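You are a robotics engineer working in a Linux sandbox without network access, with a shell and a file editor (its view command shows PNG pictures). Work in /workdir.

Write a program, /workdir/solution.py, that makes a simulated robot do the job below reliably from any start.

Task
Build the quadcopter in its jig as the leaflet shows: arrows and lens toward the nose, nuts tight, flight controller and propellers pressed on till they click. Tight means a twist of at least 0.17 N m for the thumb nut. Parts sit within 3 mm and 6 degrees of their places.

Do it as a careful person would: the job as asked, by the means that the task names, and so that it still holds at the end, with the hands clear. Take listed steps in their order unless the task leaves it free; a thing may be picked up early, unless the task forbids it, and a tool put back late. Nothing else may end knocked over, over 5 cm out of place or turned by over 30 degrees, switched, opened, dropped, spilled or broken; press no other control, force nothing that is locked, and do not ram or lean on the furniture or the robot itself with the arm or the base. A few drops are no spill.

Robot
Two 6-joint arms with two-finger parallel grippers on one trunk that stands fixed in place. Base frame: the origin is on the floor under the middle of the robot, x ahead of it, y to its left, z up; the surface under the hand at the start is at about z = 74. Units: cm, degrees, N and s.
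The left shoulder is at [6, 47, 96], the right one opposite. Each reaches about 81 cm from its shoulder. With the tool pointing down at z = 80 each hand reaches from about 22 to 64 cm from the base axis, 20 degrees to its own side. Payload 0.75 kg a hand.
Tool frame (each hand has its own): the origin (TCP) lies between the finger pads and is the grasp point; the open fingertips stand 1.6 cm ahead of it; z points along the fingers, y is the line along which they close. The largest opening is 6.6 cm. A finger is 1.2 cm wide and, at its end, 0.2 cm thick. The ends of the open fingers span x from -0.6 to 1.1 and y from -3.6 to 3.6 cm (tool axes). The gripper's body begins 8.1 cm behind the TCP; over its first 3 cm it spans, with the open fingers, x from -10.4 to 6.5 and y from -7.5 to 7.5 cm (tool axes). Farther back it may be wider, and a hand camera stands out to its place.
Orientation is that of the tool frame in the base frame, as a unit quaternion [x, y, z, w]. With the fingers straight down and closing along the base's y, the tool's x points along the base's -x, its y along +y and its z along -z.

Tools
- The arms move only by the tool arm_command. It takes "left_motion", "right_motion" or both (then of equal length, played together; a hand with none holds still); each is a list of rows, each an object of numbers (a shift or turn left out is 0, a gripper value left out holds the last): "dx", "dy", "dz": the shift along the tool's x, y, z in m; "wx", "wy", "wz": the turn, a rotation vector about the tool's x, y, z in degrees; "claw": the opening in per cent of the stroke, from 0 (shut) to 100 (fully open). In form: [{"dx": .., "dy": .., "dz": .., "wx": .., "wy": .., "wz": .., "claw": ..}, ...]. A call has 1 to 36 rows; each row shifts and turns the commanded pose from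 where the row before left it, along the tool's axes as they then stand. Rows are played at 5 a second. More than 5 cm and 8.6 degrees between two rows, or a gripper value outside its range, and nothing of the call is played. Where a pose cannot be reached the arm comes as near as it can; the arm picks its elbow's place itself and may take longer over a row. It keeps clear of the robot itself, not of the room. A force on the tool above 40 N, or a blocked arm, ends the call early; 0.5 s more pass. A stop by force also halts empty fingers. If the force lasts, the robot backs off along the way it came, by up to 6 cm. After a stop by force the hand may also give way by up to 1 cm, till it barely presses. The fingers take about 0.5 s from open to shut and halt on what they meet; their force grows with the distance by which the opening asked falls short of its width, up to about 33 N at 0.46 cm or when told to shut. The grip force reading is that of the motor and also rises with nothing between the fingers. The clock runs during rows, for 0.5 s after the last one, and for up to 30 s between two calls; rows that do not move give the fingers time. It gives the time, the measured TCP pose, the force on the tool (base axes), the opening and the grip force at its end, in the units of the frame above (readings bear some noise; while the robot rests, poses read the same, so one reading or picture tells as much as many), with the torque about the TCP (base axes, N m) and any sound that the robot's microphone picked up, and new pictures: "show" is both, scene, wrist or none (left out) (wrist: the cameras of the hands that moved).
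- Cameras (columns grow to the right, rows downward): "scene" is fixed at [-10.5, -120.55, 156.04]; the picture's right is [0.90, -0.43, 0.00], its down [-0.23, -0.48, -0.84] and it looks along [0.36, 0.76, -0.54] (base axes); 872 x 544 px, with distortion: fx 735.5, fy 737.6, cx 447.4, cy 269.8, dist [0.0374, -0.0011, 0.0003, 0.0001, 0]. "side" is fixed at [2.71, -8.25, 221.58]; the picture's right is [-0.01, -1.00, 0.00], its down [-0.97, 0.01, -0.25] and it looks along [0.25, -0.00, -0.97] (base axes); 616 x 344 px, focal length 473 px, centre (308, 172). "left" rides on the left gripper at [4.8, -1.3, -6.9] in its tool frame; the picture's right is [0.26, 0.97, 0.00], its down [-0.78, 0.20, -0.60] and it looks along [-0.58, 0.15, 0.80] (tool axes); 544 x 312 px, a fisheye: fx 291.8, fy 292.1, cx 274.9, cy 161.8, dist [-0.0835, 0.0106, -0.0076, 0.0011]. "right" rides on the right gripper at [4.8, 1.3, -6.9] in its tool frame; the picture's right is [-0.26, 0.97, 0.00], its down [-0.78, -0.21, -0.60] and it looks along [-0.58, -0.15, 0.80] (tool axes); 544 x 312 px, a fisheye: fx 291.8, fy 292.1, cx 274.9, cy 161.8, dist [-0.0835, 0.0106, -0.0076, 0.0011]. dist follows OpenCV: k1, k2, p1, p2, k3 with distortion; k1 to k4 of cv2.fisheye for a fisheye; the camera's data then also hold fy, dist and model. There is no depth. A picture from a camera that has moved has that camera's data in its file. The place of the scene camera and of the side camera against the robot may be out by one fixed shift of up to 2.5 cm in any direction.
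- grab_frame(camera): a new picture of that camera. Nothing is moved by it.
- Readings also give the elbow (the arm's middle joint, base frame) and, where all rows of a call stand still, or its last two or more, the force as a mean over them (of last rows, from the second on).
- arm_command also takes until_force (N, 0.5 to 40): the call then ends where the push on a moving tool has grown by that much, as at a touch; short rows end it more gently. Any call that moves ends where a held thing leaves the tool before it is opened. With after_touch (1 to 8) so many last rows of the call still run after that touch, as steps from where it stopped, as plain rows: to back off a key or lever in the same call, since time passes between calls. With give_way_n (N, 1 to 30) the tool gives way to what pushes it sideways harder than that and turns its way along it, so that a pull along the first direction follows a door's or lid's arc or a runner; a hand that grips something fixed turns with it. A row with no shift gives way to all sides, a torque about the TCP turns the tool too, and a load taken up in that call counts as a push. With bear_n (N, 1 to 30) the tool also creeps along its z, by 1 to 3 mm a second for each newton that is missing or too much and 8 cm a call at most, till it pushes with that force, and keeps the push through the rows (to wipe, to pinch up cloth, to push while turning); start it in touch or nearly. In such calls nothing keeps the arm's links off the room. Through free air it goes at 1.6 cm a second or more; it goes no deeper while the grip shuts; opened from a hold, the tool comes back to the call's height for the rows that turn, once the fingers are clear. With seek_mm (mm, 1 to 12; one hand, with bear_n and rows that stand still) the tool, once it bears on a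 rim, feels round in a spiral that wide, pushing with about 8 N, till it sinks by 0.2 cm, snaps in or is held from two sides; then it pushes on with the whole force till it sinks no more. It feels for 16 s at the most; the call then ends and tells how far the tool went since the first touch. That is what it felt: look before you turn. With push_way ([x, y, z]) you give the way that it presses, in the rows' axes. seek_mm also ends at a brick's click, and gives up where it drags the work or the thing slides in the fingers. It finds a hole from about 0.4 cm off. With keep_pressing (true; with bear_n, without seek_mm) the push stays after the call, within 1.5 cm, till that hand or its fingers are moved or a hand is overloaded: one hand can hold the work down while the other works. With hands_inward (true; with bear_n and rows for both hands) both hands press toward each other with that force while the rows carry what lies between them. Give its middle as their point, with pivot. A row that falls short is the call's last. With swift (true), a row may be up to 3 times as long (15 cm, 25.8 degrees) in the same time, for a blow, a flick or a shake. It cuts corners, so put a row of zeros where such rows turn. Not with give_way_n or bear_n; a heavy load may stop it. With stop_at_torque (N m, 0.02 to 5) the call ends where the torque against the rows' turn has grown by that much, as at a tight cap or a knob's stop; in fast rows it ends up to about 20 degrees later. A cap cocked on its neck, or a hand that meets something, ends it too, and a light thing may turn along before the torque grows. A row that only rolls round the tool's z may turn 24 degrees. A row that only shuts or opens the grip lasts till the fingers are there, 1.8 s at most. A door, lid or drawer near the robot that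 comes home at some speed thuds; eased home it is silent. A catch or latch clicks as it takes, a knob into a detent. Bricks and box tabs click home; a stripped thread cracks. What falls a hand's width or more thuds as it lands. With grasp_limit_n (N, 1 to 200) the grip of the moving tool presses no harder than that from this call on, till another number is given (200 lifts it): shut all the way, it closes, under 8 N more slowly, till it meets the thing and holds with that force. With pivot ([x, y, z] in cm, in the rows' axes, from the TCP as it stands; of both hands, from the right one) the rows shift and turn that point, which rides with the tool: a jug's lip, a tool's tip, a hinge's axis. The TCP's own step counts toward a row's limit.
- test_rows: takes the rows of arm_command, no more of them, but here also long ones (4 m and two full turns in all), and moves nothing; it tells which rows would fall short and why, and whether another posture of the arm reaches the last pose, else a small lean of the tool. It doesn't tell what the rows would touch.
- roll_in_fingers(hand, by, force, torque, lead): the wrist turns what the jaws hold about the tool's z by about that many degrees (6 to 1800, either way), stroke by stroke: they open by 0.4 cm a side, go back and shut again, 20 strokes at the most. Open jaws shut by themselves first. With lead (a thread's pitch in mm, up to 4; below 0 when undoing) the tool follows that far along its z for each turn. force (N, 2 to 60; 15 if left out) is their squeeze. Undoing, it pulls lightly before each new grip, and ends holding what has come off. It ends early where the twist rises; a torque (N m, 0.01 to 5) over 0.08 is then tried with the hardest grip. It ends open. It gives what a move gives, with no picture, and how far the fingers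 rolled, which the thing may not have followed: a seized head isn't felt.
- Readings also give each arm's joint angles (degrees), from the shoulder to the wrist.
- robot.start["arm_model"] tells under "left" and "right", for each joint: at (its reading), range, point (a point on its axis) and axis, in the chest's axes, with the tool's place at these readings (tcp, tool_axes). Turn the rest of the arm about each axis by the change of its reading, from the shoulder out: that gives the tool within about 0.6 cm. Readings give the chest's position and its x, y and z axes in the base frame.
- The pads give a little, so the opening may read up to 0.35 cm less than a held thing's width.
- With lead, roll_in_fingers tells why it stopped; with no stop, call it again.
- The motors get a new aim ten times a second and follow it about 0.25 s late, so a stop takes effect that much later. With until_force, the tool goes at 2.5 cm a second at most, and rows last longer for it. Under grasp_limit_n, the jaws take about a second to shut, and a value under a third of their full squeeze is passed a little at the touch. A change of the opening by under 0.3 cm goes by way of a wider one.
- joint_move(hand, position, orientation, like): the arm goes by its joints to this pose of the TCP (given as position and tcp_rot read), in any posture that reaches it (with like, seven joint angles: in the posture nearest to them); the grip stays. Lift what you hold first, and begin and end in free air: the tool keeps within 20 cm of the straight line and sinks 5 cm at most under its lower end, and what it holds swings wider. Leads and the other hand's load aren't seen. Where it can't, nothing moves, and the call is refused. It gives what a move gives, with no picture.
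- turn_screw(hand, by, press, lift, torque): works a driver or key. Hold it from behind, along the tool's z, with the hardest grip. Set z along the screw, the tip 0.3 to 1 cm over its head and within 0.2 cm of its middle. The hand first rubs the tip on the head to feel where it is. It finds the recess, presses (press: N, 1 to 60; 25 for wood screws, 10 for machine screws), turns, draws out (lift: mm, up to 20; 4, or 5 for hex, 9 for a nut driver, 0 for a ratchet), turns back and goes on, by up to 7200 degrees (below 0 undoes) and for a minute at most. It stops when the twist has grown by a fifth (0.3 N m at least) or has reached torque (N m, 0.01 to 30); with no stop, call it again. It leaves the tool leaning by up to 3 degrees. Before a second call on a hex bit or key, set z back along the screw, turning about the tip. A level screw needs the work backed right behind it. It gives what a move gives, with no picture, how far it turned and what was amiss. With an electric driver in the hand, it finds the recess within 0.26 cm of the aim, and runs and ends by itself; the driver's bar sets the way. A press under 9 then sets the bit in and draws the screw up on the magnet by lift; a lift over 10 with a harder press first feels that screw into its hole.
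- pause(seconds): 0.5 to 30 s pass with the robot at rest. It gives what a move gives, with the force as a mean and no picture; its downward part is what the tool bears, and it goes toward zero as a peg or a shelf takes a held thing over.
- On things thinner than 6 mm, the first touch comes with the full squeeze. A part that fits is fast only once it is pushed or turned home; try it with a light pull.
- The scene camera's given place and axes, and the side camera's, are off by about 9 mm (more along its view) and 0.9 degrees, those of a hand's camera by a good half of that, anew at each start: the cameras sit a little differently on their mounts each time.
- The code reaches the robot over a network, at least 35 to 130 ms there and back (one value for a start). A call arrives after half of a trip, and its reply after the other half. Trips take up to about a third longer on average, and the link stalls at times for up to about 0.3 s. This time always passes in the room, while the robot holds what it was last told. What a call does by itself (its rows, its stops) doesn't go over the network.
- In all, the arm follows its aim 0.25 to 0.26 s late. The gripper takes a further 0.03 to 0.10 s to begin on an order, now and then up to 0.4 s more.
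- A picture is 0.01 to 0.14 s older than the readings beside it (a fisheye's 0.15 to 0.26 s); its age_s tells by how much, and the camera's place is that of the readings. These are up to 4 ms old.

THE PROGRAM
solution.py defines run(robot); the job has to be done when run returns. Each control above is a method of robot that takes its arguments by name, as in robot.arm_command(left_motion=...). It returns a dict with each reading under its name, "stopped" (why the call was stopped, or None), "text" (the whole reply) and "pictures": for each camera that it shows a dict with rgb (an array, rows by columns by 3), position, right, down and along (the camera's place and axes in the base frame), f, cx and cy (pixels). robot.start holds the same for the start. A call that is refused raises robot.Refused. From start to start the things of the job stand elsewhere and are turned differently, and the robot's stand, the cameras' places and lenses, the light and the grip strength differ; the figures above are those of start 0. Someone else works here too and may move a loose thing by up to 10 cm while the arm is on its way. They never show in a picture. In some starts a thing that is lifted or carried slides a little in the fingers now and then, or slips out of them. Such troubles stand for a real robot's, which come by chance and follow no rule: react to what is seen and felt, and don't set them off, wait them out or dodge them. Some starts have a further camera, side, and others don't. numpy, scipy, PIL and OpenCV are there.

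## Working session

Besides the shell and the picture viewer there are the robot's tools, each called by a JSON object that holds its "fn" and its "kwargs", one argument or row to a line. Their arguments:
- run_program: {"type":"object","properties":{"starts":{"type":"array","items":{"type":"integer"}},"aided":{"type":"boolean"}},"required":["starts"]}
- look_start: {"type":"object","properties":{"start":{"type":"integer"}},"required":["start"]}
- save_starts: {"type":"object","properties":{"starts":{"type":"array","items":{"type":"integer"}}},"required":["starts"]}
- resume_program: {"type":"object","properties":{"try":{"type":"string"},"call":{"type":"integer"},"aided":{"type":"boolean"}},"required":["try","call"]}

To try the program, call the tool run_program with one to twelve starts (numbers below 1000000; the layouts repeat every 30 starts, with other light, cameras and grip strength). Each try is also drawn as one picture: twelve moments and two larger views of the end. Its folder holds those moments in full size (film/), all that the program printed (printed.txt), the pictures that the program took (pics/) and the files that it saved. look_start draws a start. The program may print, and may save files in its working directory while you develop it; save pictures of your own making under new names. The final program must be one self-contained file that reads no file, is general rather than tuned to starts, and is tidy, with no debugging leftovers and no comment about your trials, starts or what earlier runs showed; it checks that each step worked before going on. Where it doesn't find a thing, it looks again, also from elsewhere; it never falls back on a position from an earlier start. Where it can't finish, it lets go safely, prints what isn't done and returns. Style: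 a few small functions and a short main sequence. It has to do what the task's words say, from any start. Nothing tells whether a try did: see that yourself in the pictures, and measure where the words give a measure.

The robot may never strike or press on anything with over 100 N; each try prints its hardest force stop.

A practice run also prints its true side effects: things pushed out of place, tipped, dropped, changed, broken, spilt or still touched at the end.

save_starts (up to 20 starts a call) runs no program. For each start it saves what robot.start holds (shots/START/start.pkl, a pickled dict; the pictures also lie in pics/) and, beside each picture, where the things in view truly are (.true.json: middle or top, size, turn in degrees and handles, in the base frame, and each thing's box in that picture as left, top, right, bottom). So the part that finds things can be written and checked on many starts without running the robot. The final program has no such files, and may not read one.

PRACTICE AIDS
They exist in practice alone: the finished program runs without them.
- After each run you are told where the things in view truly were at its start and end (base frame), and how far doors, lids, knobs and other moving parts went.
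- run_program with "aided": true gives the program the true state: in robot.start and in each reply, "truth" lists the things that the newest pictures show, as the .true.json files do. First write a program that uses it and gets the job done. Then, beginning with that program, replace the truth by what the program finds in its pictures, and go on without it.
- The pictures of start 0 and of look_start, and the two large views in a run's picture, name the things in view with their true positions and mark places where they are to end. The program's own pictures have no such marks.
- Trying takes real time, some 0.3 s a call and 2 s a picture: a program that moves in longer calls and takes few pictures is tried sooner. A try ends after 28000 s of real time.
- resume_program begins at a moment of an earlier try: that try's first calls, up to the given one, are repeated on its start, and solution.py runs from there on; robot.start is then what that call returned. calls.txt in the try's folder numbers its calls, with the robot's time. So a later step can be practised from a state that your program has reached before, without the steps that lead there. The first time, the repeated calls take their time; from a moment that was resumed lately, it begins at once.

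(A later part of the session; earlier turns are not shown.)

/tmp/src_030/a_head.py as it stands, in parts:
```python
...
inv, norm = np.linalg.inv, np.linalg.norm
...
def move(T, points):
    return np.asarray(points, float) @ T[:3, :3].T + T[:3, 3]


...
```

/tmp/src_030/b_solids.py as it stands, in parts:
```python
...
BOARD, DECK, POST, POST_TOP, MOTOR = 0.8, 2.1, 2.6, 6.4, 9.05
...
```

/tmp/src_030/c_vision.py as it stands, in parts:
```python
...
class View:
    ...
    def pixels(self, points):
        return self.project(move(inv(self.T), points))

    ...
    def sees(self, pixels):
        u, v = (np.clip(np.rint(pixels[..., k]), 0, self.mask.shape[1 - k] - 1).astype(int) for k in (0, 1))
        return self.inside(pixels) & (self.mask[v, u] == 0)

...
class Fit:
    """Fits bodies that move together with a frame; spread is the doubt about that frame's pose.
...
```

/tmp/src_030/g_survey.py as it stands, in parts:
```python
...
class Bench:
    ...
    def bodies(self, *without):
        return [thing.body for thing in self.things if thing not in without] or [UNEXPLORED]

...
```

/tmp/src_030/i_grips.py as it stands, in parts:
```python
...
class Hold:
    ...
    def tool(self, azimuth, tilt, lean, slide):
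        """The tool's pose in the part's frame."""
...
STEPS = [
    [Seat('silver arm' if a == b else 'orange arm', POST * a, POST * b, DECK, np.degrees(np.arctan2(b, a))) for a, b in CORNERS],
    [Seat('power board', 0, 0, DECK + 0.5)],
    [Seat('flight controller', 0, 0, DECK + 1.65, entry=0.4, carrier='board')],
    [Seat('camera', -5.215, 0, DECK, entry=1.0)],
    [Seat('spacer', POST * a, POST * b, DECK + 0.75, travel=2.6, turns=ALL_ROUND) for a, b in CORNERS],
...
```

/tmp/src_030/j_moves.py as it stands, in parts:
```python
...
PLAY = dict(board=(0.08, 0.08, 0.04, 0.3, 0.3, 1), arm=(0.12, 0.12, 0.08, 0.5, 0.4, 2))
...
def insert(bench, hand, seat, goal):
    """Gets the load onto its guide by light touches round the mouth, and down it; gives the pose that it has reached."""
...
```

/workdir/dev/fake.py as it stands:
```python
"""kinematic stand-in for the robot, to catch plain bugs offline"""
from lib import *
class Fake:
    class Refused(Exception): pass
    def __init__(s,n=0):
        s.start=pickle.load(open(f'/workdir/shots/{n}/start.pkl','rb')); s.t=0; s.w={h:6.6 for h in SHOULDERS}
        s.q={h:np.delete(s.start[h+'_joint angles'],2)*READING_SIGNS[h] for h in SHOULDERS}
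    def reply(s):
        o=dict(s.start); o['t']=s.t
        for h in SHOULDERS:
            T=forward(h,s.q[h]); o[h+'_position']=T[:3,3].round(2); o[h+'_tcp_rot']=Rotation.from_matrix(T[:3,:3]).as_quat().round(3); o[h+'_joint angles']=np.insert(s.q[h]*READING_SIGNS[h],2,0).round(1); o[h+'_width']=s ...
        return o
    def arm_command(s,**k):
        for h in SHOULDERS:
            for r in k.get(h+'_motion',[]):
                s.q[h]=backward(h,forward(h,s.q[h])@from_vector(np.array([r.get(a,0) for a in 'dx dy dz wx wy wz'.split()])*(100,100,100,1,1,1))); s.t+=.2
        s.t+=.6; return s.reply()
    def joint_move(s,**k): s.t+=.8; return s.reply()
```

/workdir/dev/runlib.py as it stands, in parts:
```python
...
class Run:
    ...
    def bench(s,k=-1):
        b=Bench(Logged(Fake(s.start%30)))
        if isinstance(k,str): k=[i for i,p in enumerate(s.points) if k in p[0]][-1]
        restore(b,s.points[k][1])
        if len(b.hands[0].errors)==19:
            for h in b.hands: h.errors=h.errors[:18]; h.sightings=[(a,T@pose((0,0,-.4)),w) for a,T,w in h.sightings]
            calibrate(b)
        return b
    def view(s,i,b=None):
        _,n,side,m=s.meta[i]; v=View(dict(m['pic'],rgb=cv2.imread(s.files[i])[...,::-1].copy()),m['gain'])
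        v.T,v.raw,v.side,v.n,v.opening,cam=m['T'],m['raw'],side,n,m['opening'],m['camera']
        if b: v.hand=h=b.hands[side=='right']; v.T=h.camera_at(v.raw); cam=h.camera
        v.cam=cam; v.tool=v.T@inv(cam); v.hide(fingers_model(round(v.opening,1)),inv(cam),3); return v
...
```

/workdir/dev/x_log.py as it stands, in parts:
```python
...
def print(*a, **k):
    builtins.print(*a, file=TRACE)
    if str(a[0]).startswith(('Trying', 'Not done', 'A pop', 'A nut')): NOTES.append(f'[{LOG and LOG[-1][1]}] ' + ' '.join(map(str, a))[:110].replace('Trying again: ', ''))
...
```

```bash
cd /workdir; cat /tmp/yaw.py; cat dev/x_log.py dev/x_job.py dev/runlib.py; ls runs/030_start116
```

```text
import sys; sys.path.insert(0,'/workdir/dev')
from runlib import *
import builtins
for name in sys.argv[1:]:
    r=Run(name); pts=[(p[1]['n'],i,p[0]) for i,p in enumerate(r.points)]
    out={k:{} for k in range(4)}; cache={}
    for i,e in enumerate(r.meta):
        n=e[1]; prev=[p for p in pts if p[0]<=n]
        if not prev: continue
        k=prev[-1][1]
        if k not in cache: cache[k]=r.bench(k)
        b=cache[k]
        if len(b.filled)<1 or (len(b.filled)>=12 and len(b.filled)<16 and i%2): continue
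        v=r.view(i); built=[t for t in b.things if t.mounted and t.kind not in('arm','propeller')]; f=None
        for a,seat in enumerate(STEPS[0]):
            if seat not in b.filled: continue
            t=b.filled[seat]; m=move(t.T,[[MOTOR,0,2],[MOTOR,1.5,0],[MOTOR,-1.5,0]])
            if not v.sees(v.pixels(m)).all() or norm(m[0]-v.T[:3,3])>24: continue
            f=f or Fit(v,[t.body for t in built],b.jig.T,(.15,.15,.1,.2,.2,.3),b.bodies(*built),8)
            if f.score<.45: break
            T=f.T@inv(b.jig.T)@t.T; g=Fit(v,[(t.model,T)],T,PLAY['arm'],b.bodies(t),14,2.)
            if g.score>.45: out[a].setdefault(len(b.filled),[]).append(move(inv(T)@g.T,(MOTOR,0,2))[1]/MOTOR*57.3)
    builtins.print(name)
    for a in out: builtins.print('  ',CORNERS[a],' '.join(f'{k}:{x[0]:.1f}'+(f'>{x[-1]:.1f}' if len(x)>1 else '') for k,x in out[a].items()))

import pickle, time, base64, zlib, traceback
np.set_printoptions(suppress=True, linewidth=200, precision=3)
LOG, POINTS, STATE = [], [], None
import builtins, resource
NOTES, TRACE = [], open('trace.txt', 'w', buffering=1)
def print(*a, **k):
    builtins.print(*a, file=TRACE)
    if str(a[0]).startswith(('Trying', 'Not done', 'A pop', 'A nut')): NOTES.append(f'[{LOG and LOG[-1][1]}] ' + ' '.join(map(str, a))[:110].replace('Trying again: ', ''))
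def summary(robot, bench):
    builtins.print('; '.join(NOTES[:18]), f'| filled {len(bench.filled)} cpu {time.process_time():.0f} rss {resource.getrusage(0).ru_maxrss // 1000}')
class Logged:
    def __init__(s, robot):
        s.r = robot; s.start = robot.start; s.Refused = robot.Refused; s.n = 0; s.t = robot.start['t']
    def __getattr__(s, name):
        def call(**k):
            o = getattr(s.r, name)(**k); s.n += 1; s.t = o.get('t', s.t)
            LOG.append(('call', s.n, name, {a: len(b) * [0] if 'motion' in a else b for a, b in k.items()}, {a: b for a, b in o.items() if a not in ('pictures', 'text')}))
            if o.get('stopped') and 'touch' not in o['stopped']: print('  STOPPED', s.n, name, o['stopped'][:150])
            return o
        return call
_look = Hand.look
def look(self, *a, **k):
    v = _look(self, *a, **k); v.n = self.robot.n; v.side = self.side
    LOG.append(('view', self.robot.n, self.side, dict(T=v.T, raw=v.raw, opening=self.opening, camera=self.camera, gain=v.gain, pic={a: b for a, b in self.reply['pictures'][self.side].items() if a != 'rgb'})))
    return v
Hand.look = look
_play = Hand.play
def play(self, aims, *a, **k):
    r0, a0 = self.raw, self.aim
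    o = _play(self, aims, *a, **k)
    LOG.append(('play', self.robot.n, self.side, dict(raw0=r0, aim0=a0, aim=self.aim, raw=self.raw, heading=self.heading.copy(), q=self.q)))
    return o
Hand.play = play
_fit = Fit.__init__
def _name(m): return next((k for k, v in MODELS.items() if v is m), None)
def fit_init(self, view, *a, **k):
    _fit(self, view, *a, **k)
    if hasattr(view, 'n') and hasattr(self, 'last'):
        LOG.append(('fit', view.n, view.side, dict(names=[_name(m) for m, T in self.bodies], T=self.T, score=self.score, count=self.count, pixels=self.last.pixels.astype(np.float16), good=self.agreement > .4, body=self.T @ self.bodies[0][1])))
Fit.__init__ = fit_init
def state_of(bench):
    things = list(bench.things)
    if bench.jig and bench.jig not in things: things.append(bench.jig)
    def enc(x):
        if isinstance(x, Thing):
            if x not in things: things.append(x)
            return ('@thing', things.index(x))
        if isinstance(x, Hand): return ('@hand', bench.hands.index(x))
        if isinstance(x, Model): return ('@model', _name(x))
        if isinstance(x, Seat): return ('@seat', SEATS.index(x))
        if isinstance(x, list): return [enc(y) for y in x]
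        if isinstance(x, tuple): return tuple(enc(y) for y in x)
        if isinstance(x, dict): return {enc(k): enc(y) for k, y in x.items()}
        return x
    d = lambda o, skip: {k: enc(v) for k, v in vars(o).items() if k not in skip}
    s = dict(bench=d(bench, ('hands', 'robot', 'views', 'troubles')), hands=[d(h, ('robot', 'reply')) for h in bench.hands])
    s['bench']['bare'] = ('@bits', np.packbits(bench.bare))
    s['things'] = [d(t, ()) for t in things]; s['n'] = getattr(bench.hands[0].robot, 'n', 0)
    return pickle.loads(pickle.dumps(s))
def restore(bench, s):
    things = [Thing(t['name'], t['T']) for t in s['things']]
    def dec(x):
        if isinstance(x, tuple) and len(x) == 2 and isinstance(x[0], str) and x[0][:1] == '@':
            if x[0] == '@bits': return np.unpackbits(x[1])[:CELLS[0] * CELLS[1]].reshape(CELLS) > 0
            if x[0] == '@seat': return SEATS[x[1]]
            return things[x[1]] if x[0] == '@thing' else bench.hands[x[1]] if x[0] == '@hand' else MODELS[x[1]]
        if isinstance(x, list): return [dec(y) for y in x]
        if isinstance(x, tuple): return tuple(dec(y) for y in x)
        if isinstance(x, dict): return {dec(k): dec(y) for k, y in x.items()}
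        return x
    if isinstance(s['bench']['filled'], list): s['bench']['filled'] = {('@seat', k): ('@thing', min((j for j, t in enumerate(s['things']) if t['mounted'] and t['name'] == SEATS[k].name), key=lambda j: norm((s['things'][j]['T'] - s['things'][s['bench']['jig'][1]]['T'] @ SEATS[k].T)[:3, 3]))) for k in s['bench']['filled']}; [h.pop('sounds', 0) for h in s['hands']]
    for o, d in [(bench, s['bench']), *zip(bench.hands, s['hands']), *zip(things, s['things'])]:
        for k, v in d.items(): setattr(o, k, dec(v))
    bench.hands[0].robot.n = s['n']
def checkpoint(bench, label):
    s = state_of(bench); POINTS.append((label, s)); print(f"[{s['n']}] t={bench.hands[0].robot.t:.0f} {label}")
    if 'MISHAP' in label: save()
def save(**more):
    pickle.dump(dict(log=LOG, points=POINTS, **more), open('log.pkl', 'wb'))
def begin(robot):
    robot = Logged(robot)
    if STATE:
        pic = dict(rgb=np.zeros((9, 9, 3), np.uint8), f=1, fy=1, cx=1, cy=1, dist=[0] * 4, right=(1, 0, 0), down=(0, 1, 0), along=(0, 0, 1), position=(0, 0, 0))
        robot.start = dict(robot.start, pictures=dict(left=pic, right=pic))
    bench = Bench(robot)
    if STATE: restore(bench, pickle.loads(zlib.decompress(base64.b64decode(STATE))))
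    return robot, bench

def run(robot):
    robot, bench = begin(robot)
    try:
        build(bench)
        withdraw(bench)
        print('Not done:', len([seat.name for seat in SEATS if seat not in bench.filled or seat in doubted_seats(bench)]))
    except Exception:
        traceback.print_exc(file=__import__('sys').stdout)
    finally:
        save()
        summary(robot, bench)
from lib import *
import os,re,json
from fake import Fake
exec(open('/workdir/dev/x_log.py').read().split('_look = ')[0].replace("open('trace.txt', 'w', buffering=1)",'sys.stdout')); _s=open('/workdir/dev/x_log.py').read()
exec('def _name(m): return next((k for k, v in MODELS.items() if v is m), None)\n'+_s[_s.index('def state_of'):])
class Run:
    def __init__(s,d):
        s.d=d if d.startswith('/') else sorted(glob.glob('/workdir/runs/'+d+('' if '_' in d else '_*')))[0]
        s.data=pickle.load(open(s.d+'/log.pkl','rb')); s.log=s.data['log']; s.points=s.data['points']; s.start=int(re.search(r'start(\d+)',s.d).group(1))
        fs=[f for f in glob.glob(s.d+'/pics/*.png') if re.search(r'/\d+_(left|right).png',f) and not os.path.basename(f).startswith('000_')]
        fs.sort(key=lambda f:int(os.path.basename(f).split('_')[0])); s.meta=[e for e in s.log if e[0]=='view']
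        s.files=fs[len(fs)-len(s.meta):] if len(s.meta) else []
    def bench(s,k=-1):
        b=Bench(Logged(Fake(s.start%30)))
        if isinstance(k,str): k=[i for i,p in enumerate(s.points) if k in p[0]][-1]
        restore(b,s.points[k][1])
        if len(b.hands[0].errors)==19:
            for h in b.hands: h.errors=h.errors[:18]; h.sightings=[(a,T@pose((0,0,-.4)),w) for a,T,w in h.sightings]
            calibrate(b)
        return b
    def view(s,i,b=None):
        _,n,side,m=s.meta[i]; v=View(dict(m['pic'],rgb=cv2.imread(s.files[i])[...,::-1].copy()),m['gain'])
        v.T,v.raw,v.side,v.n,v.opening,cam=m['T'],m['raw'],side,n,m['opening'],m['camera']
        if b: v.hand=h=b.hands[side=='right']; v.T=h.camera_at(v.raw); cam=h.camera
        v.cam=cam; v.tool=v.T@inv(cam); v.hide(fingers_model(round(v.opening,1)),inv(cam),3); return v
    def views(s,b=None): return [s.view(i,b) for i in range(len(s.meta))]
    def at(s,n): return int(np.argmin([abs(e[1]-n) for e in s.meta]))
    def calls(s): return [e for e in s.log if e[0]=='call']
def image(v,sc=1): return draw(v,[],sc)
NAMES={'orange motor arm':'orange arm','silver motor arm':'silver arm','nose camera':'camera','red spacer':'spacer'}
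def true_things(s):
    out={}
    for f in glob.glob(f'/workdir/shots/{s%30}/pics/*.true.json'):
        for t in json.load(open(f))['things']: out[tuple(t['centre'])]=(NAMES.get(t['name'],t['name']),np.array(t['centre']),t['yaw'])
    return list(out.values())
calls.txt
film
film.png
log.pkl
pics
printed.txt
solution.py
trace.txt
```

```bash
cd /workdir; cat > /tmp/yaw2.py <<'E'
import sys; sys.path.insert(0,'/workdir/dev')
from runlib import *
import builtins
for name in sys.argv[1:]:
    r=Run(name); pts=[(p[1]['n'],i,p[0]) for i,p in enumerate(r.points)]
    cache={}; lastk=None
    builtins.print(name)
    for i,e in enumerate(r.meta):
        n=e[1]; prev=[p for p in pts if p[0]<=n]
        if not prev: continue
        k=prev[-1][1]
        if k not in cache: cache[k]=r.bench(k)
        b=cache[k]
        if not 10<=len(b.filled)<=17: continue
        if k!=lastk: builtins.print('\n--',prev[-1][2],end=' '); lastk=k
        v=r.view(i); built=[t for t in b.things if t.mounted and t.kind not in('arm','propeller')]; f=None; out=[]
        for a,seat in enumerate(STEPS[0]):
            t=b.filled[seat]; m=move(t.T,[[MOTOR,0,2],[MOTOR,1.5,0],[MOTOR,-1.5,0]])
            if not v.sees(v.pixels(m)).all() or norm(m[0]-v.T[:3,3])>24: continue
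            f=f or Fit(v,[t.body for t in built],b.jig.T,(.15,.15,.1,.2,.2,.3),b.bodies(*built),8)
            if f.score<.45: break
            T=f.T@inv(b.jig.T)@t.T; g=Fit(v,[(t.model,T)],T,PLAY['arm'],b.bodies(t),14,2.)
            if g.score>.45: out.append('ABCD'[a]+'%.1f'%(move(inv(T)@g.T,(MOTOR,0,2))[1]/MOTOR*57.3))
        if out:
            p=move(inv(b.jig.T),v.tool[:3,3]); builtins.print(f'[{n} {p[0]:.0f},{p[1]:.0f}',*out,end='] ')
E
time python3 /tmp/yaw2.py 030_start118 2>&1 | cut -c1-1500; cat runs/030_start118/printed.txt | head -60
```

```text
030_start118

-- ready 10 [798 -3,-3 B1.0] 
-- picked spacer [812 2,-3 C1.8] [815 2,-3 C1.8] [818 2,-3 C1.8] 
-- ready 11 [838 3,-3 C1.7] 
-- picked top plate 
-- ready 12 [873 -1,-0 B0.8] [878 -14,-11 D0.6] [880 -13,-11 D0.3] [883 -13,-11 D0.2] 
-- picked nut [889 3,3 A-1.4] [892 3,3 A-1.3] [895 3,3 A-1.3] [910 3,3 A-1.4] [925 2,3 A-1.7] [955 3,3 A-1.9] [985 3,3 A-1.8] [1000 3,3 A-2.2] [1015 3,3 A-2.1] 
-- ready 12 [1028 2,3 D0.6] [1040 2,3 A-1.0] 
-- ready 12 [1053 2,3 D0.5] [1065 3,3 A-1.2] 
-- ready 13 [1074 4,3 B2.0] 
-- picked nut 
-- ready 14 [1239 -2,-2 B1.7] 
-- picked nut [1255 2,-3 B1.9 C1.9] [1258 2,-3 A-1.6 B1.9 C1.9] [1261 2,-3 B1.9 C1.9] [1276 2,-3 B1.2] [1288 2,-2 B1.3] [1300 2,-3 B1.6] [1312 2,-2 B1.6] [1324 2,-3 B1.7] [1338 2,-2 B1.7] [1350 2,-2 B1.8] [1362 3,-3 B1.8] [1374 2,-3 B1.7] [1386 2,-3 B1.7] [1398 2,-3 B1.7] [1410 2,-3 B1.7] [1422 2,-3 B1.6] [1434 2,-2 B1.7] [1446 2,-3 B1.7] [1458 2,-3 B1.7] [1470 2,-3 B1.6] [1482 2,-3 B1.5] [1494 2,-3 B1.5] [1508 2,-3 B1.6] [1520 2,-3 B1.5] [1532 2,-3 B1.4] [1544 3,-3 B1.5] [1556 2,-3 B1.3] [1568 2,-3 B1.4] 
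-- ready 15 [1577 3,-2 D0.1] 
-- picked nut [1593 -3,2 C2.0] [1596 -3,2 B1.3] [1599 -3,2 B1.3 C1.9] [1614 -3,3 A-1.2] [1629 -3,3 A-1.6] [1644 -3,3 A-1.6] [1659 -3,3 A-1.6] [1674 -3,3 A-1.5] [1689 -3,3 A-1.7] [1704 -3,3 A-1.7] [1719 -3,3 A-1.7] [1734 -3,3 A-1.7] [1747 -3,3 A-1.8] 
-- ready 16 [1756 -2,3 A-1.8 C1.9] 
-- picked orange propeller 
-- ready 17 [1791 -9,9 C1.7] [1794 -9,9 C1.8] [1796 -9,9 C1.7] [1799 -9,9 C1.6] 
-- ready 17 [1808 -9,9 C1.8] [1811 -12,15 C1.9] 
-- picked white propeller [1819 -12,15 C1.8] 
[175] a silver arm slipped out; [176] stopped (left hand): the held thing left the tool; the commanded pose is now the measured one; [235] a orange arm slipped out; [236] stopped (left hand): the held thing left the tool; the commanded pose is now the measured one; [549] the flight controller does not go on; again; [1022] stopped (left hand): the held thing left the tool; the commanded pose is now the measured one; [1047] stopped (left hand): the held thing left the tool; the commanded pose is now the measured one; again; [1937] Not done: 0 | filled 20 cpu 215 rss 350
real	0m14.138s
user	0m26.871s
sys	0m0.519s
```

View /workdir/start0/pics/000_side.png

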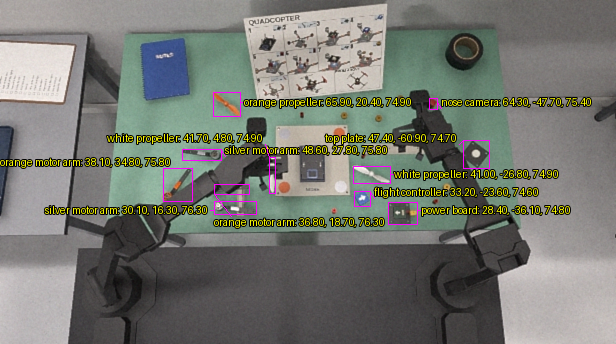

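View /workdir/runs/030_start118/film.png

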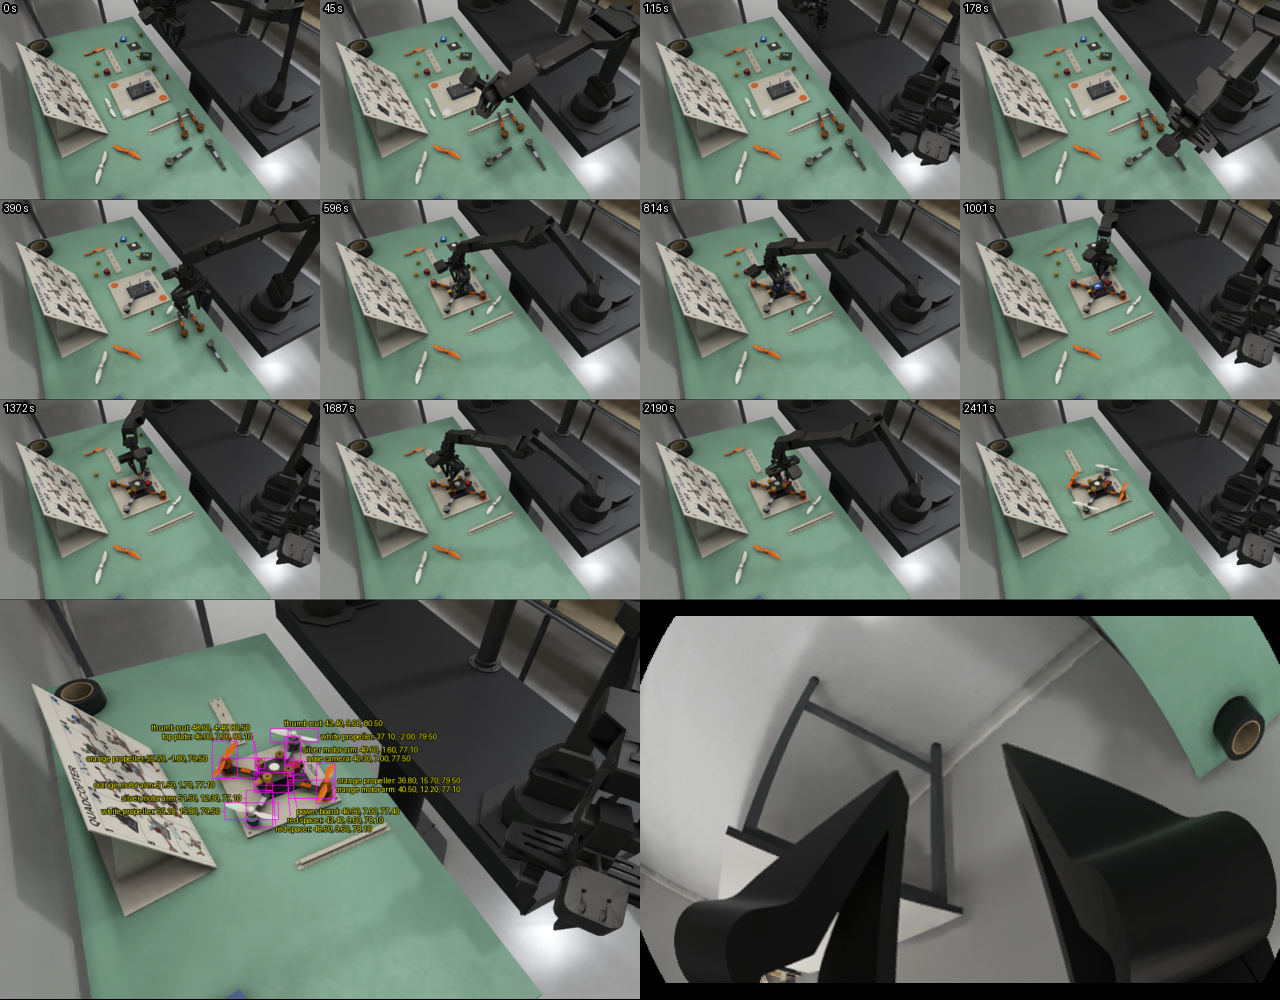

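```bash
cd /workdir; (python3 /tmp/yaw.py 030_start118 030_start116 030_start119 030_start100 030_start109 030_start111 > /tmp/y1.txt 2>&1 &) ; python3 /tmp/yaw.py 030_start113 030_start114 030_start91 030_start93 030_start99 030_start117 > /tmp/y2.txt 2>&1; sleep 15; cat /tmp/y1.txt /tmp/y2.txt | cut -c1-260
```

```text
030_start118
   (1, 1) 1:-0.4>-0.1 3:-0.3>-0.3 4:-0.4 8:-1.3>-1.2 9:-1.4 12:-1.3>-2.2 15:-1.2>-1.7 16:-1.8 20:-1.6
   (1, -1) 5:0.9>1.1 6:0.7>0.7 7:0.9>1.0 8:0.9 9:1.0>0.9 10:1.0 12:0.8 13:2.0 14:1.9>1.3 15:1.3
   (-1, 1) 2:1.1>1.0 3:0.7 5:1.0>1.3 6:1.4>1.5 7:1.5 10:1.8>1.8 11:1.7 14:1.9>1.9 16:1.9 17:1.7>1.8
   (-1, -1) 5:0.3>0.3 6:0.3>0.3 12:0.3>0.5 15:0.1 18:0.2
030_start116
   (1, 1) 1:-0.3>0.1 2:-0.1 6:-0.2 10:-0.2>-0.2 11:-0.2 15:0.7>0.6 17:0.3>0.3 19:0.8>0.4
   (1, -1) 2:-0.1>-0.1 3:-0.1 7:-0.3>-0.3 8:-0.2>0.0 9:0.1
   (-1, 1) 8:0.6>0.6 9:0.6>0.7 10:0.7 12:1.4>1.0 13:0.8>0.9 19:1.4>1.5
   (-1, -1) 3:-0.1>-0.2 4:-0.7 5:-0.4>-0.5 6:-0.3>-0.2 10:-0.5>-0.4 13:-2.0>-1.0 14:-2.0 15:-1.5 16:-1.1 18:-1.6>-1.1 19:-1.5>-1.2
030_start119
   (1, 1) 3:0.6 8:0.7>0.8 9:0.8 14:1.1>1.1 16:1.3 17:1.1 19:1.2
   (1, -1) 2:-0.2>-0.3 3:-0.3 10:-0.1>-0.1 11:-0.1 13:-0.2 15:-0.8>-0.5 20:-0.8
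   (-1, 1) 3:0.6>0.7 4:0.6 15:2.2>2.3 18:1.8
   (-1, -1) 6:-1.0>-0.9 7:-0.8 10:-1.1 12:-1.2 13:-2.3>-2.4 17:-2.2
030_start100
   (1, 1) 2:0.5 3:0.5>0.5 4:0.6 13:0.7>1.0
   (1, -1) 1:-0.4>-0.4 2:-0.4>-0.2 7:-0.5>-0.5 8:-0.4 16:0.4
   (-1, 1) 10:0.4>0.4 12:0.6 16:1.2 19:1.2
   (-1, -1) 17:0.1
030_start109
   (1, 1) 3:-0.1>-0.0 4:-0.2 5:-0.3 14:-0.7>-0.8 19:-0.3
   (1, -1) 4:-0.4 10:-0.3>-0.4 11:-0.2 14:-1.2 15:-1.0>-0.6
   (-1, 1) 3:0.2>0.0 7:-0.2 9:-0.1>-0.2 10:-0.2 13:-0.3 15:-0.2 17:0.5>0.6 18:0.2
   (-1, -1) 1:-0.5>-0.6 2:-0.7 9:-0.5 17:-0.7>-0.4 19:-0.5>-0.7
030_start111
   (1, 1) 1:-0.1>-0.1 2:0.1>0.1 3:0.1 7:-1.2 8:-1.0>-1.1 9:-1.0 15:-1.4>-1.1 16:-1.4 17:-1.3
   (1, -1) 3:0.4>0.3 4:0.3 7:0.3>0.3 8:0.3 9:0.2>0.2 14:0.1>0.1
   (-1, 1) 2:-0.0 3:-0.0>-0.1 4:0.0 10:1.0>0.9 11:1.0 13:1.7>1.6 14:1.5 15:1.6>1.6 16:1.9 18:1.6
   (-1, -1) 4:1.5>1.3 5:1.5>1.6 8:1.6 18:0.1>0.2 19:0.3>0.3 20:0.2
030_start113
   (1, 1) 3:0.3 4:0.1>0.2 5:0.1 14:-0.6>-0.6 16:0.7 19:0.3
   (1, -1) 2:0.0>-0.0 3:-0.2>-0.2 4:-0.1 10:-0.0>-0.1 11:0.1 12:0.0 13:-0.6 15:-1.2>-1.2
   (-1, 1) 3:-0.2>-0.3 4:-0.4 6:-0.6>-0.8 7:-0.6>-0.3 8:-0.6 12:-0.5>-0.0 13:-0.2 15:0.9>0.9 17:0.3>0.9
   (-1, -1) 4:0.9 6:0.4 12:0.7 18:0.8
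030_start114
   (1, 1) 4:0.3 8:0.4>0.4 9:0.5 14:0.2>0.3 15:0.1>0.2
   (1, -1) 3:0.1>0.1 4:0.1 8:0.2 10:0.1 11:0.1 14:0.2 20:0.1
   (-1, 1) 12:1.3>1.6 15:1.6>2.2 18:1.5
   (-1, -1) 1:0.2>-0.0 6:0.3>0.3 7:0.4>0.0 8:0.2>-0.1 17:0.0>0.5
030_start91
   (1, 1) 1:0.0>0.2 3:0.1>0.1 4:0.1 9:-0.0>-0.0 10:-0.1 12:-0.2>-0.4 14:-0.4>-0.4 15:-1.0 19:-0.4
   (1, -1) 4:-0.3 7:-0.1>-0.2 8:-0.3>-0.1 9:-0.2 15:0.0>0.5
   (-1, 1) 2:0.4>0.1 3:0.4>0.3 6:0.1>0.1 7:0.0 8:0.2>0.2 9:0.1 13:-1.6>-0.9 14:-0.9 15:-1.2>-0.6 18:-0.6
   (-1, -1) 5:0.9 6:0.9>0.9 7:0.8>1.1 9:1.0>0.8 10:1.0>1.1 11:1.3 12:1.1>1.2 13:1.4>1.3 14:1.0 15:0.9 16:1.4>0.9 17:1.0>1.1
030_start93
   (1, 1) 3:-0.5 7:-0.2>-0.2 8:-0.2 11:-0.3 14:-0.8 16:0.5 19:0.0
   (1, -1) 2:-0.4>-0.5 3:-0.2>-0.2 4:-0.2 10:-0.2>-0.2 11:-0.1 12:-0.3 13:-0.1 15:-0.8>-0.6 16:-0.8 20:-0.7
   (-1, 1) 3:-0.2>-0.3 4:-0.2 5:0.6 8:0.1>0.2 9:0.2 13:0.6 18:0.8
   (-1, -1) 4:0.4 13:0.1 17:0.3>0.3
030_start99
   (1, 1) 10:-0.1 11:0.1 12:-0.3>-0.2 15:1.0>1.3 20:0.9
   (1, -1) 3:0.8>0.7 4:0.8 7:0.1>0.7 8:0.7>0.4 9:0.3>0.6 10:0.6>0.5 11:0.6 14:0.1>0.6 15:0.1>0.1
   (-1, 1) 3:-0.5>-0.4 4:-0.5 5:-0.3 6:-0.6>-0.7 7:-0.6>-0.4 8:-0.6 9:-0.1>-0.2 10:-0.2 13:-1.7>-0.9 14:-1.2 17:-1.0
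   (-1, -1) 6:-0.2>-0.2 8:-0.7 12:-0.4 18:-1.1>-1.0
030_start117
   (1, 1) 8:-0.1>-0.0 9:-0.0 14:1.9>1.2
   (1, -1) 2:-0.2>0.1 3:0.0>-0.2 10:-0.3>-0.3 13:-0.1 15:-0.9 16:-1.4
   (-1, 1) 2:0.4>0.6 3:0.1>-0.0 12:0.6>0.3 15:1.9>0.9
   (-1, -1) 6:0.4>0.3 7:0.4 12:0.3>0.3 17:-0.2 19:0.2
```

```bash
cd /workdir; awk '/picked flight/{c++} c>=1' runs/030_start118/trace.txt | grep -v "lower" | head -120 | cut -c1-150
```

```text
[441] t=616 picked flight controller
    load [0.35, 0.75] 284 [ 0.06  0.02 -0.04 -0.35  5.48 -0.06]
    jig 0.61 967 [-0.04  0.04  0.06 -0.1   0.01  0.  ]
    carrier 0.43 422 [-0.01  0.02  0.01  0.03  0.   -0.02]
    load [0.67, 0.66] 285 [-0.  0. -0. -0.  0. -0.]
    jig 0.61 933 [-0.06  0.07  0.03 -0.11  0.05  0.04]
    carrier 0.47 434 [-0.    0.02  0.    0.02  0.02 -0.  ]
    load [0.67, 0.65] 285 [-0.  0. -0. -0.  0. -0.]
    jig 0.62 958 [-0.05  0.04  0.05 -0.11  0.08  0.05]
    carrier 0.4 438 [-0.01  0.02 -0.    0.01  0.   -0.11]
   mouth lies deeper by -0.28
   attempt 0 offset [-0.4  0. ] depth -0.26
   attempt 1 offset [-0.6  0.2] depth -0.2
   attempt 2 offset [-0.4 -0.4] depth -0.27
   attempt 3 offset [-0.1  0.5] depth -0.18
   attempt 4 offset [-1.  -0.1] depth -0.24
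   attempt 5 offset [ 0.2 -0.4] depth -0.22
   attempt 6 offset [-0.6  0.8] depth -0.16
   attempt 7 offset [-0.8 -0.7] depth -0.34
    load [0.71, 0.79] 285 [-0.  0. -0.  0. -0. -0.]
    jig 0.62 966 [-0.08 -0.03  0.04 -0.04  0.05  0.01]
    carrier 0.53 471 [-0.02 -0.    0.02  0.09  0.08 -0.68]
    load [0.7, 0.67] 285 [-0.  0. -0. -0.  0. -0.]
    jig 0.6 944 [-0.03 -0.04  0.05  0.03  0.13 -0.13]
    carrier 0.42 440 [-0.01 -0.01 -0.    0.03  0.01 -0.23]
    load [0.7, 0.7] 285 [-0.  0. -0. -0.  0. -0.]
    jig 0.6 944 [-0.05 -0.03  0.05 -0.02  0.04 -0.04]
    carrier 0.48 441 [ 0.   -0.01  0.    0.04  0.06 -0.12]
   mouth lies deeper by -0.26
   attempt 8 offset [0.2 0.1] depth -0.41
   attempt 9 offset [-1.5  0.2] depth -0.4
   attempt 10 offset [-0.2 -1.1] depth -0.46
   attempt 11 offset [-0.3  0.8] depth -0.26
   attempt 12 offset [-1.6 -0.8] depth -0.43
   attempt 13 offset [ 0.5 -0.5] depth -0.39
   attempt 14 offset [-1.3  0.8] depth -0.25
   attempt 15 offset [-0.8 -1.4] depth -0.48
    load [0.72, 0.75] 285 [-0.  0. -0. -0. -0. -0.]
    jig 0.61 970 [-0.06 -0.03  0.04 -0.04  0.06 -0.03]
    carrier 0.51 475 [ 0.01 -0.02  0.02  0.11  0.09 -0.71]
    load [0.67, 0.67] 285 [-0.  0. -0.  0.  0. -0.]
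    jig 0.59 936 [-0.02 -0.04  0.03  0.01  0.09 -0.13]
    carrier 0.45 433 [ 0.02 -0.03  0.    0.07  0.03 -0.31]
    load [0.64, 0.66] 285 [ 0.  0.  0. -0.  0. -0.]
    jig 0.6 941 [-0.03 -0.05  0.04  0.01  0.12 -0.11]
    carrier 0.46 445 [ 0.01 -0.03  0.01  0.05 -0.03 -0.38]
   mouth lies deeper by -0.35
   attempt 16 offset [0.2 0.3] depth -0.34
   attempt 17 offset [-2.1 -0.5] depth -0.42
   attempt 18 offset [ 0.2 -1.5] depth -0.59
   attempt 19 offset [-0.8  0.9] depth -0.37
   attempt 20 offset [-1.7 -1.6] depth -0.47
   attempt 21 offset [ 0.7 -0.3] depth -0.45
   attempt 22 offset [-2.   0.3] depth -0.39
   attempt 23 offset [-0.4 -2. ] depth -0.56
    load [0.71, 0.71] 285 [-0.  0. -0.  0.  0. -0.]
    jig 0.62 962 [-0.06 -0.02  0.04 -0.05  0.07 -0.07]
    carrier 0.51 491 [ 0.04 -0.03  0.02  0.07  0.08 -0.15]
    load [0.71, 0.67] 285 [-0.  0.  0. -0.  0. -0.]
    jig 0.57 939 [-0.04 -0.05  0.04 -0.02  0.14 -0.13]
    carrier 0.43 437 [ 0.03 -0.04 -0.    0.06 -0.03  0.17]
    load [0.66, 0.64] 285 [-0.  0. -0.  0.  0. -0.]
    jig 0.58 951 [-0.05 -0.03  0.03 -0.03  0.08 -0.05]
    carrier 0.47 445 [ 0.02 -0.04  0.    0.06 -0.07  0.14]
   mouth lies deeper by -0.37
   attempt 24 offset [0.  0.6] depth -0.36
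   attempt 25 offset [-2.3 -1.2] depth -0.51
   attempt 26 offset [ 0.7 -1.4] depth -0.49
   attempt 27 offset [-1.4  0.8] depth -0.32
   attempt 28 offset [-1.3 -2.3] depth -0.57
   attempt 29 offset [0.8 0.1] depth -0.38
   attempt 30 offset [-2.4 -0.3] depth -0.42
   attempt 31 offset [ 0.2 -2.2] depth -0.57
Trying again: the flight controller does not go on
[549] t=714 MISHAP the flight controller does not go on
    load [0.78, 0.82] 285 [ 0.  0.  0. -0.  0. -0.]
    see flight controller 0.92 [ 0.07  0.13 -0.07  0.79  0.26 -0.43]
[562] t=727 ready 5
  relay flight controller [40.1 -9.8] 2.5 right 1 [ 28.   0.  74.   0.   0. 180.]
    see flight controller 0.97 [-0.03 -0.08 -0.09 -0.46 -0.12 -0.39]
    see flight controller 0.95 [ 0.02 -0.03  0.03 -0.3  -0.74  0.19]
    miss [ 0.4  0.1 -0.2]
    see flight controller 0.92 [ 0.03  0.02  0.01 -0.39 -0.79  0.23]
    opening 3.52 held [ 0.01  0.03  0.05 -0.12 -0.91 -0.03]
    load [0.8, 0.85] 382 [-0.02 -0.    0.    0.28  0.9  -0.  ]
    load [0.12, 0.81] 378 [ 0.01 -0.01  0.21 -0.04  0.35  0.02]
    see flight controller 0.96 [ 0.03  0.03 -0.07  0.04 -0.23 -0.28]
[585] t=760 ready 5
  mount flight controller [28.  -0.1] 0.3 left 0 [0.  0.  3.8 0.  0.  0. ]
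    see flight controller 0.95 [ 0.04  0.05  0.04 -0.02 -0.15  0.06]
    see flight controller 0.93 [ 0.    0.01  0.04 -0.17 -0.55 -0.11]
    miss [ 0.1 -0.8  0.6]
    see flight controller 0.89 [-0.02 -0.02  0.   -0.05 -0.24 -0.15]
    opening 3.54 held [ 0.01  0.07  0.08  0.1  -0.06  0.03]
    load [0.58, 0.88] 367 [ 0.02  0.04 -0.01 -0.28  0.88  0.02]
[598] t=782 picked flight controller
    load [0.79, 0.81] 369 [ 0.  0.  0.  0.  0. -0.]
    jig 0.65 799 [-0.05  0.01  0.02 -0.06  0.02 -0.16]
    carrier 0.5 257 [ 0.03 -0.01  0.01 -0.01 -0.02 -0.01]
    load [0.83, 0.82] 369 [ 0.  0.  0.  0.  0. -0.]
    jig 0.6 819 [-0.09  0.03  0.01 -0.03  0.02 -0.21]
    carrier 0.37 274 [ 0.04 -0.01  0.01 -0.04 -0.01 -0.13]
    load [0.83, 0.82] 369 [ 0.  0.  0.  0.  0. -0.]
    jig 0.64 840 [-0.1   0.06  0.03 -0.01  0.07 -0.25]
    carrier 0.37 296 [ 0.03 -0.01  0.01 -0.04 -0.03 -0.06]
   mouth lies deeper by 0.07
    HEARD snap
   attempt 0 offset [-0. -0.] depth 0.33
    jig 0.7 1112 [-0.1   0.04  0.05 -0.18 -0.15 -0.05]
    carrier 0.48 269 [-0.01 -0.   -0.   -0.05  0.   -0.04]
   check flight controller 0.89 [-0.01  0.01  0.01 -0.43 -0.39 -0.13]
[618] t=807 ready 6
  again flight controller left 0
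    see flight controller 0.94 [-0.06  0.07  0.05 -0.15 -0.12 -0.34]
    see flight controller 0.92 [-0.   -0.03  0.01 -0.37 -0.06 -0.1 ]
    miss [ 0.3 -0.5  0.9]
    see flight controller 0.82 [ 0.01  0.03 -0.01 -0.05  0.67  0.04]
    opening 3.52 held [-0.01  0.07 -0.07 -0.04  0.58  0.05]
    jig 0.65 876 [ 0.01 -0.05  0.05  0.53  0.27  0.17]
    carrier 0.53 301 [-0.03  0.05  0.   -0.   -0.06 -0.26]
```

```bash
cd /workdir; awk '/picked flight/{c++} c>=1' runs/030_start111/trace.txt | grep -v "lower" | head -110 | cut -c1-150; grep -n "mount flight" runs/030*/trace.txt | cut -c1-170
```

```text
[377] t=535 picked flight controller
    load [0.71, 0.73] 287 [ 0.  0.  0. -0.  0. -0.]
    jig 0.65 864 [-0.03  0.03  0.04 -0.09 -0.15 -0.36]
    carrier 0.49 362 [-0.03 -0.   -0.01  0.05  0.04  0.01]
    load [0.72, 0.76] 287 [ 0.  0.  0. -0.  0. -0.]
    jig 0.64 862 [-0.03  0.04  0.02 -0.1  -0.16 -0.33]
    carrier 0.48 361 [-0.03 -0.02 -0.    0.07  0.03  0.02]
    load [0.7, 0.76] 287 [ 0.  0.  0. -0.  0. -0.]
    jig 0.65 862 [-0.01  0.03  0.03 -0.12 -0.14 -0.37]
    carrier 0.55 363 [-0.06 -0.01  0.01  0.07 -0.05  0.17]
   mouth lies deeper by -0.13
   attempt 0 offset [-0.6  0. ] depth -0.21
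   attempt 1 offset [-0.8  0.2] depth -0.17
   attempt 2 offset [-0.5 -0.4] depth -0.17
   attempt 3 offset [-0.2  0.5] depth -0.07
   attempt 4 offset [-1.2 -0.1] depth -0.25
   attempt 5 offset [ 0.  -0.4] depth -0.22
   attempt 6 offset [-0.8  0.8] depth -0.13
   attempt 7 offset [-0.9 -0.7] depth -0.23
    load [0.75, 0.76] 287 [ 0.  0.  0. -0.  0. -0.]
    jig 0.69 797 [-0.   -0.03  0.07 -0.01 -0.19 -0.32]
    carrier 0.54 415 [-0.04 -0.    0.01  0.03  0.02 -0.27]
    load [0.71, 0.76] 287 [ 0.  0.  0. -0.  0. -0.]
    jig 0.63 860 [-0.01 -0.02  0.04 -0.03 -0.19 -0.41]
    carrier 0.51 359 [-0.06 -0.01  0.01  0.05 -0.05 -0.07]
    load [0.7, 0.73] 287 [ 0.  0.  0. -0.  0. -0.]
    jig 0.62 878 [-0.03 -0.02  0.01 -0.03 -0.14 -0.39]
    carrier 0.49 364 [-0.04 -0.   -0.    0.07  0.01 -0.01]
   mouth lies deeper by -0.17
   attempt 8 offset [0.2 0.2] depth -0.2
   attempt 9 offset [-1.6  0.3] depth -0.22
   attempt 10 offset [-0.3 -1. ] depth -0.33
   attempt 11 offset [-0.4  1. ] depth -0.15
   attempt 12 offset [-1.7 -0.6] depth -0.29
   attempt 13 offset [ 0.4 -0.3] depth -0.28
   attempt 14 offset [-1.4  0.9] depth -0.13
   attempt 15 offset [-0.9 -1.3] depth -0.35
    load [0.73, 0.76] 287 [ 0.  0.  0. -0.  0. -0.]
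    jig 0.67 833 [ 0.   -0.01  0.04 -0.03 -0.2  -0.35]
    carrier 0.53 411 [-0.   -0.    0.    0.05  0.04  0.1 ]
    load [0.71, 0.75] 287 [ 0.  0.  0. -0.  0. -0.]
    jig 0.63 877 [-0.02 -0.02  0.03 -0.04 -0.16 -0.42]
    carrier 0.5 370 [-0.   -0.01  0.    0.06  0.01  0.36]
    load [0.71, 0.75] 287 [ 0.  0.  0. -0.  0. -0.]
    jig 0.62 860 [-0.04 -0.01  0.05 -0.01 -0.14 -0.35]
    carrier 0.49 359 [-0.01 -0.02  0.    0.06 -0.01  0.25]
   mouth lies deeper by -0.18
   attempt 16 offset [0.5 0.5] depth -0.16
   attempt 17 offset [-1.8 -0.2] depth -0.18
   attempt 18 offset [ 0.5 -1.3] depth -0.33
   attempt 19 offset [-0.6  1.1] depth -0.13
   attempt 20 offset [-1.4 -1.4] depth -0.31
   attempt 21 offset [ 0.9 -0.1] depth -0.23
   attempt 22 offset [-1.7  0.6] depth -0.15
   attempt 23 offset [-0.2 -1.8] depth -0.39
    load [0.73, 0.76] 287 [ 0.  0.  0.  0.  0. -0.]
    jig 0.66 836 [-0.02 -0.02  0.03 -0.06 -0.17 -0.33]
    carrier 0.52 391 [ 0.02 -0.    0.    0.03  0.03  0.08]
    load [0.7, 0.76] 287 [ 0.  0.  0. -0.  0. -0.]
    jig 0.64 856 [-0.02 -0.01  0.06 -0.02 -0.18 -0.38]
    carrier 0.5 364 [-0.01 -0.02  0.01  0.06 -0.04  0.26]
    load [0.72, 0.74] 287 [ 0.  0.  0. -0.  0. -0.]
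    jig 0.64 866 [-0.02 -0.05  0.03 -0.05 -0.15 -0.39]
    carrier 0.51 362 [-0.01 -0.02  0.01  0.05 -0.05  0.24]
   mouth lies deeper by -0.09
   attempt 24 offset [0.1 1.1] depth -0.16
   attempt 25 offset [-2.2 -0.8] depth -0.25
   attempt 26 offset [ 0.8 -1. ] depth -0.25
   attempt 27 offset [-1.3  1.2] depth -0.11
   attempt 28 offset [-1.3 -1.9] depth -0.31
   attempt 29 offset [0.8 0.5] depth -0.14
   attempt 30 offset [-2.4  0.1] depth -0.3
   attempt 31 offset [ 0.3 -1.8] depth -0.42
Trying again: the flight controller does not go on
[485] t=637 MISHAP the flight controller does not go on
    load [0.78, 0.82] 287 [ 0.  0.  0. -0.  0. -0.]
    see flight controller 0.92 [ 0.07  0.05 -0.04  0.58  0.12 -0.19]
[498] t=651 ready 5
  relay flight controller [42.2 -9.8] 3.3 right 1 [  30.   -8.   74.   -0.   -0. -135.]
    see flight controller 0.97 [-0.04 -0.03 -0.03 -0.41 -0.05 -0.16]
    see flight controller 0.87 [ 0.01 -0.    0.   -0.8   0.05  0.02]
    miss [-0.1  0.7 -0.3]
    see flight controller 0.85 [-0.    0.01 -0.03 -0.34 -0.08 -0.1 ]
    opening 3.52 held [-0.01 -0.07  0.02 -0.27  0.09 -0.06]
    load [0.67, 0.83] 324 [-0.01  0.02 -0.03 -0.1  -0.04  0.13]
    load [0.87, 0.88] 325 [0. 0. 0. 0. 0. 0.]
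    see flight controller 0.96 [-0.05 -0.03 -0.03  0.12 -0.19 -0.21]
[521] t=681 ready 5
  mount flight controller [30.1 -7.8] 1.9 left 7 [-0.   0.   3.8  0.   0.  -0. ]
    see flight controller 0.95 [ 0.04  0.09  0.01  0.18 -0.1   0.18]
    see flight controller 0.94 [ 0.01  0.01  0.02 -0.04 -0.39 -0.04]
    miss [-0.9  0.1 -0.5]
    see flight controller 0.85 [ 0.01 -0.01  0.02  0.28 -0.6  -0.29]
    opening 3.52 held [-0.06  0.09  0.15  0.35 -0.45 -0.32]
    load [0.38, 0.81] 359 [-0.05  0.01 -0.05 -0.5   1.58 -0.08]
[534] t=702 picked flight controller
    load [0.79, 0.79] 360 [ 0.  0.  0. -0.  0. -0.]
    jig 0.65 789 [-0.03 -0.07  0.03  0.11 -0.02 -0.03]
    carrier 0.42 311 [ 0.01 -0.03  0.   -0.   -0.04  0.21]
    load [0.78, 0.77] 360 [ 0.  0.  0. -0.  0. -0.]
    jig 0.6 906 [-0.02 -0.08  0.01  0.13 -0.05 -0.02]
    carrier 0.37 336 [ 0.03 -0.11 -0.01  0.02  0.01 -0.41]
    load [0.79, 0.8] 360 [ 0.  0.  0. -0.  0. -0.]
    jig 0.61 907 [-0.05 -0.06 -0.01  0.16  0.01 -0.02]
    carrier 0.43 358 [ 0.01 -0.02  0.    0.   -0.03  0.35]
   mouth lies deeper by 0.04
   attempt 0 offset [-0.3 -0.7] depth 0.02
   attempt 1 offset [-0.6 -0.4] depth -0.01
   attempt 2 offset [-0.3 -1.1] depth -0.0
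   attempt 3 offset [ 0.  -0.2] depth 0.01
runs/030_start100/trace.txt:227:  mount flight controller [ 37.4 -56.1] 0.0 right 0 [ 0.   0.   3.8  0.   0.  -0. ]
runs/030_start109/trace.txt:213:  mount flight controller [ 29.9 -33.5] 3.2 right 19 [0.  0.  3.8 0.  0.  0. ]
runs/030_start111/trace.txt:173:  mount flight controller [ 32.1 -32.4] 5.9 right 29 [-0.   0.   3.8  0.   0.  -0. ]
runs/030_start111/trace.txt:318:  mount flight controller [30.1 -7.8] 1.9 left 7 [-0.   0.   3.8  0.   0.  -0. ]
runs/030_start113/trace.txt:190:  mount flight controller [ 35.4 -14.9] 3.2 right 19 [-0.   0.   3.8  0.   0.   0. ]
runs/030_start114/trace.txt:207:  mount flight controller [ 41.3 -25. ] 1.0 right 0 [0.  0.  3.8 0.  0.  0. ]
runs/030_start116/trace.txt:208:  mount flight controller [30.   0.2] 0.0 left 0 [0.  0.  3.8 0.  0.  0. ]
runs/030_start117/trace.txt:456:  mount flight controller [ 38. -53.] 3.2 right 19 [0.  0.  3.8 0.  0.  0. ]
runs/030_start118/trace.txt:203:  mount flight controller [ 37.7 -35.7] 5.9 right 29 [0.  0.  3.8 0.  0.  0. ]
runs/030_start118/trace.txt:348:  mount flight controller [28.  -0.1] 0.3 left 0 [0.  0.  3.8 0.  0.  0. ]
runs/030_start119/trace.txt:259:  mount flight controller [ 44.1 -21.8] 1.2 right 7 [ 0.   0.   3.8  0.   0.  -0. ]
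runs/030_start91/trace.txt:264:  mount flight controller [31.9 -2.1] 0.0 left 0 [ 0.   0.   3.8  0.   0.  -0. ]
runs/030_start93/trace.txt:185:  mount flight controller [27.9  6.1] 1.2 left 7 [0.  0.  3.8 0.  0.  0. ]
runs/030_start99/trace.txt:219:  mount flight controller [32.1  6.3] 1.2 left 7 [0.  0.  3.8 0.  0.  0. ]
```

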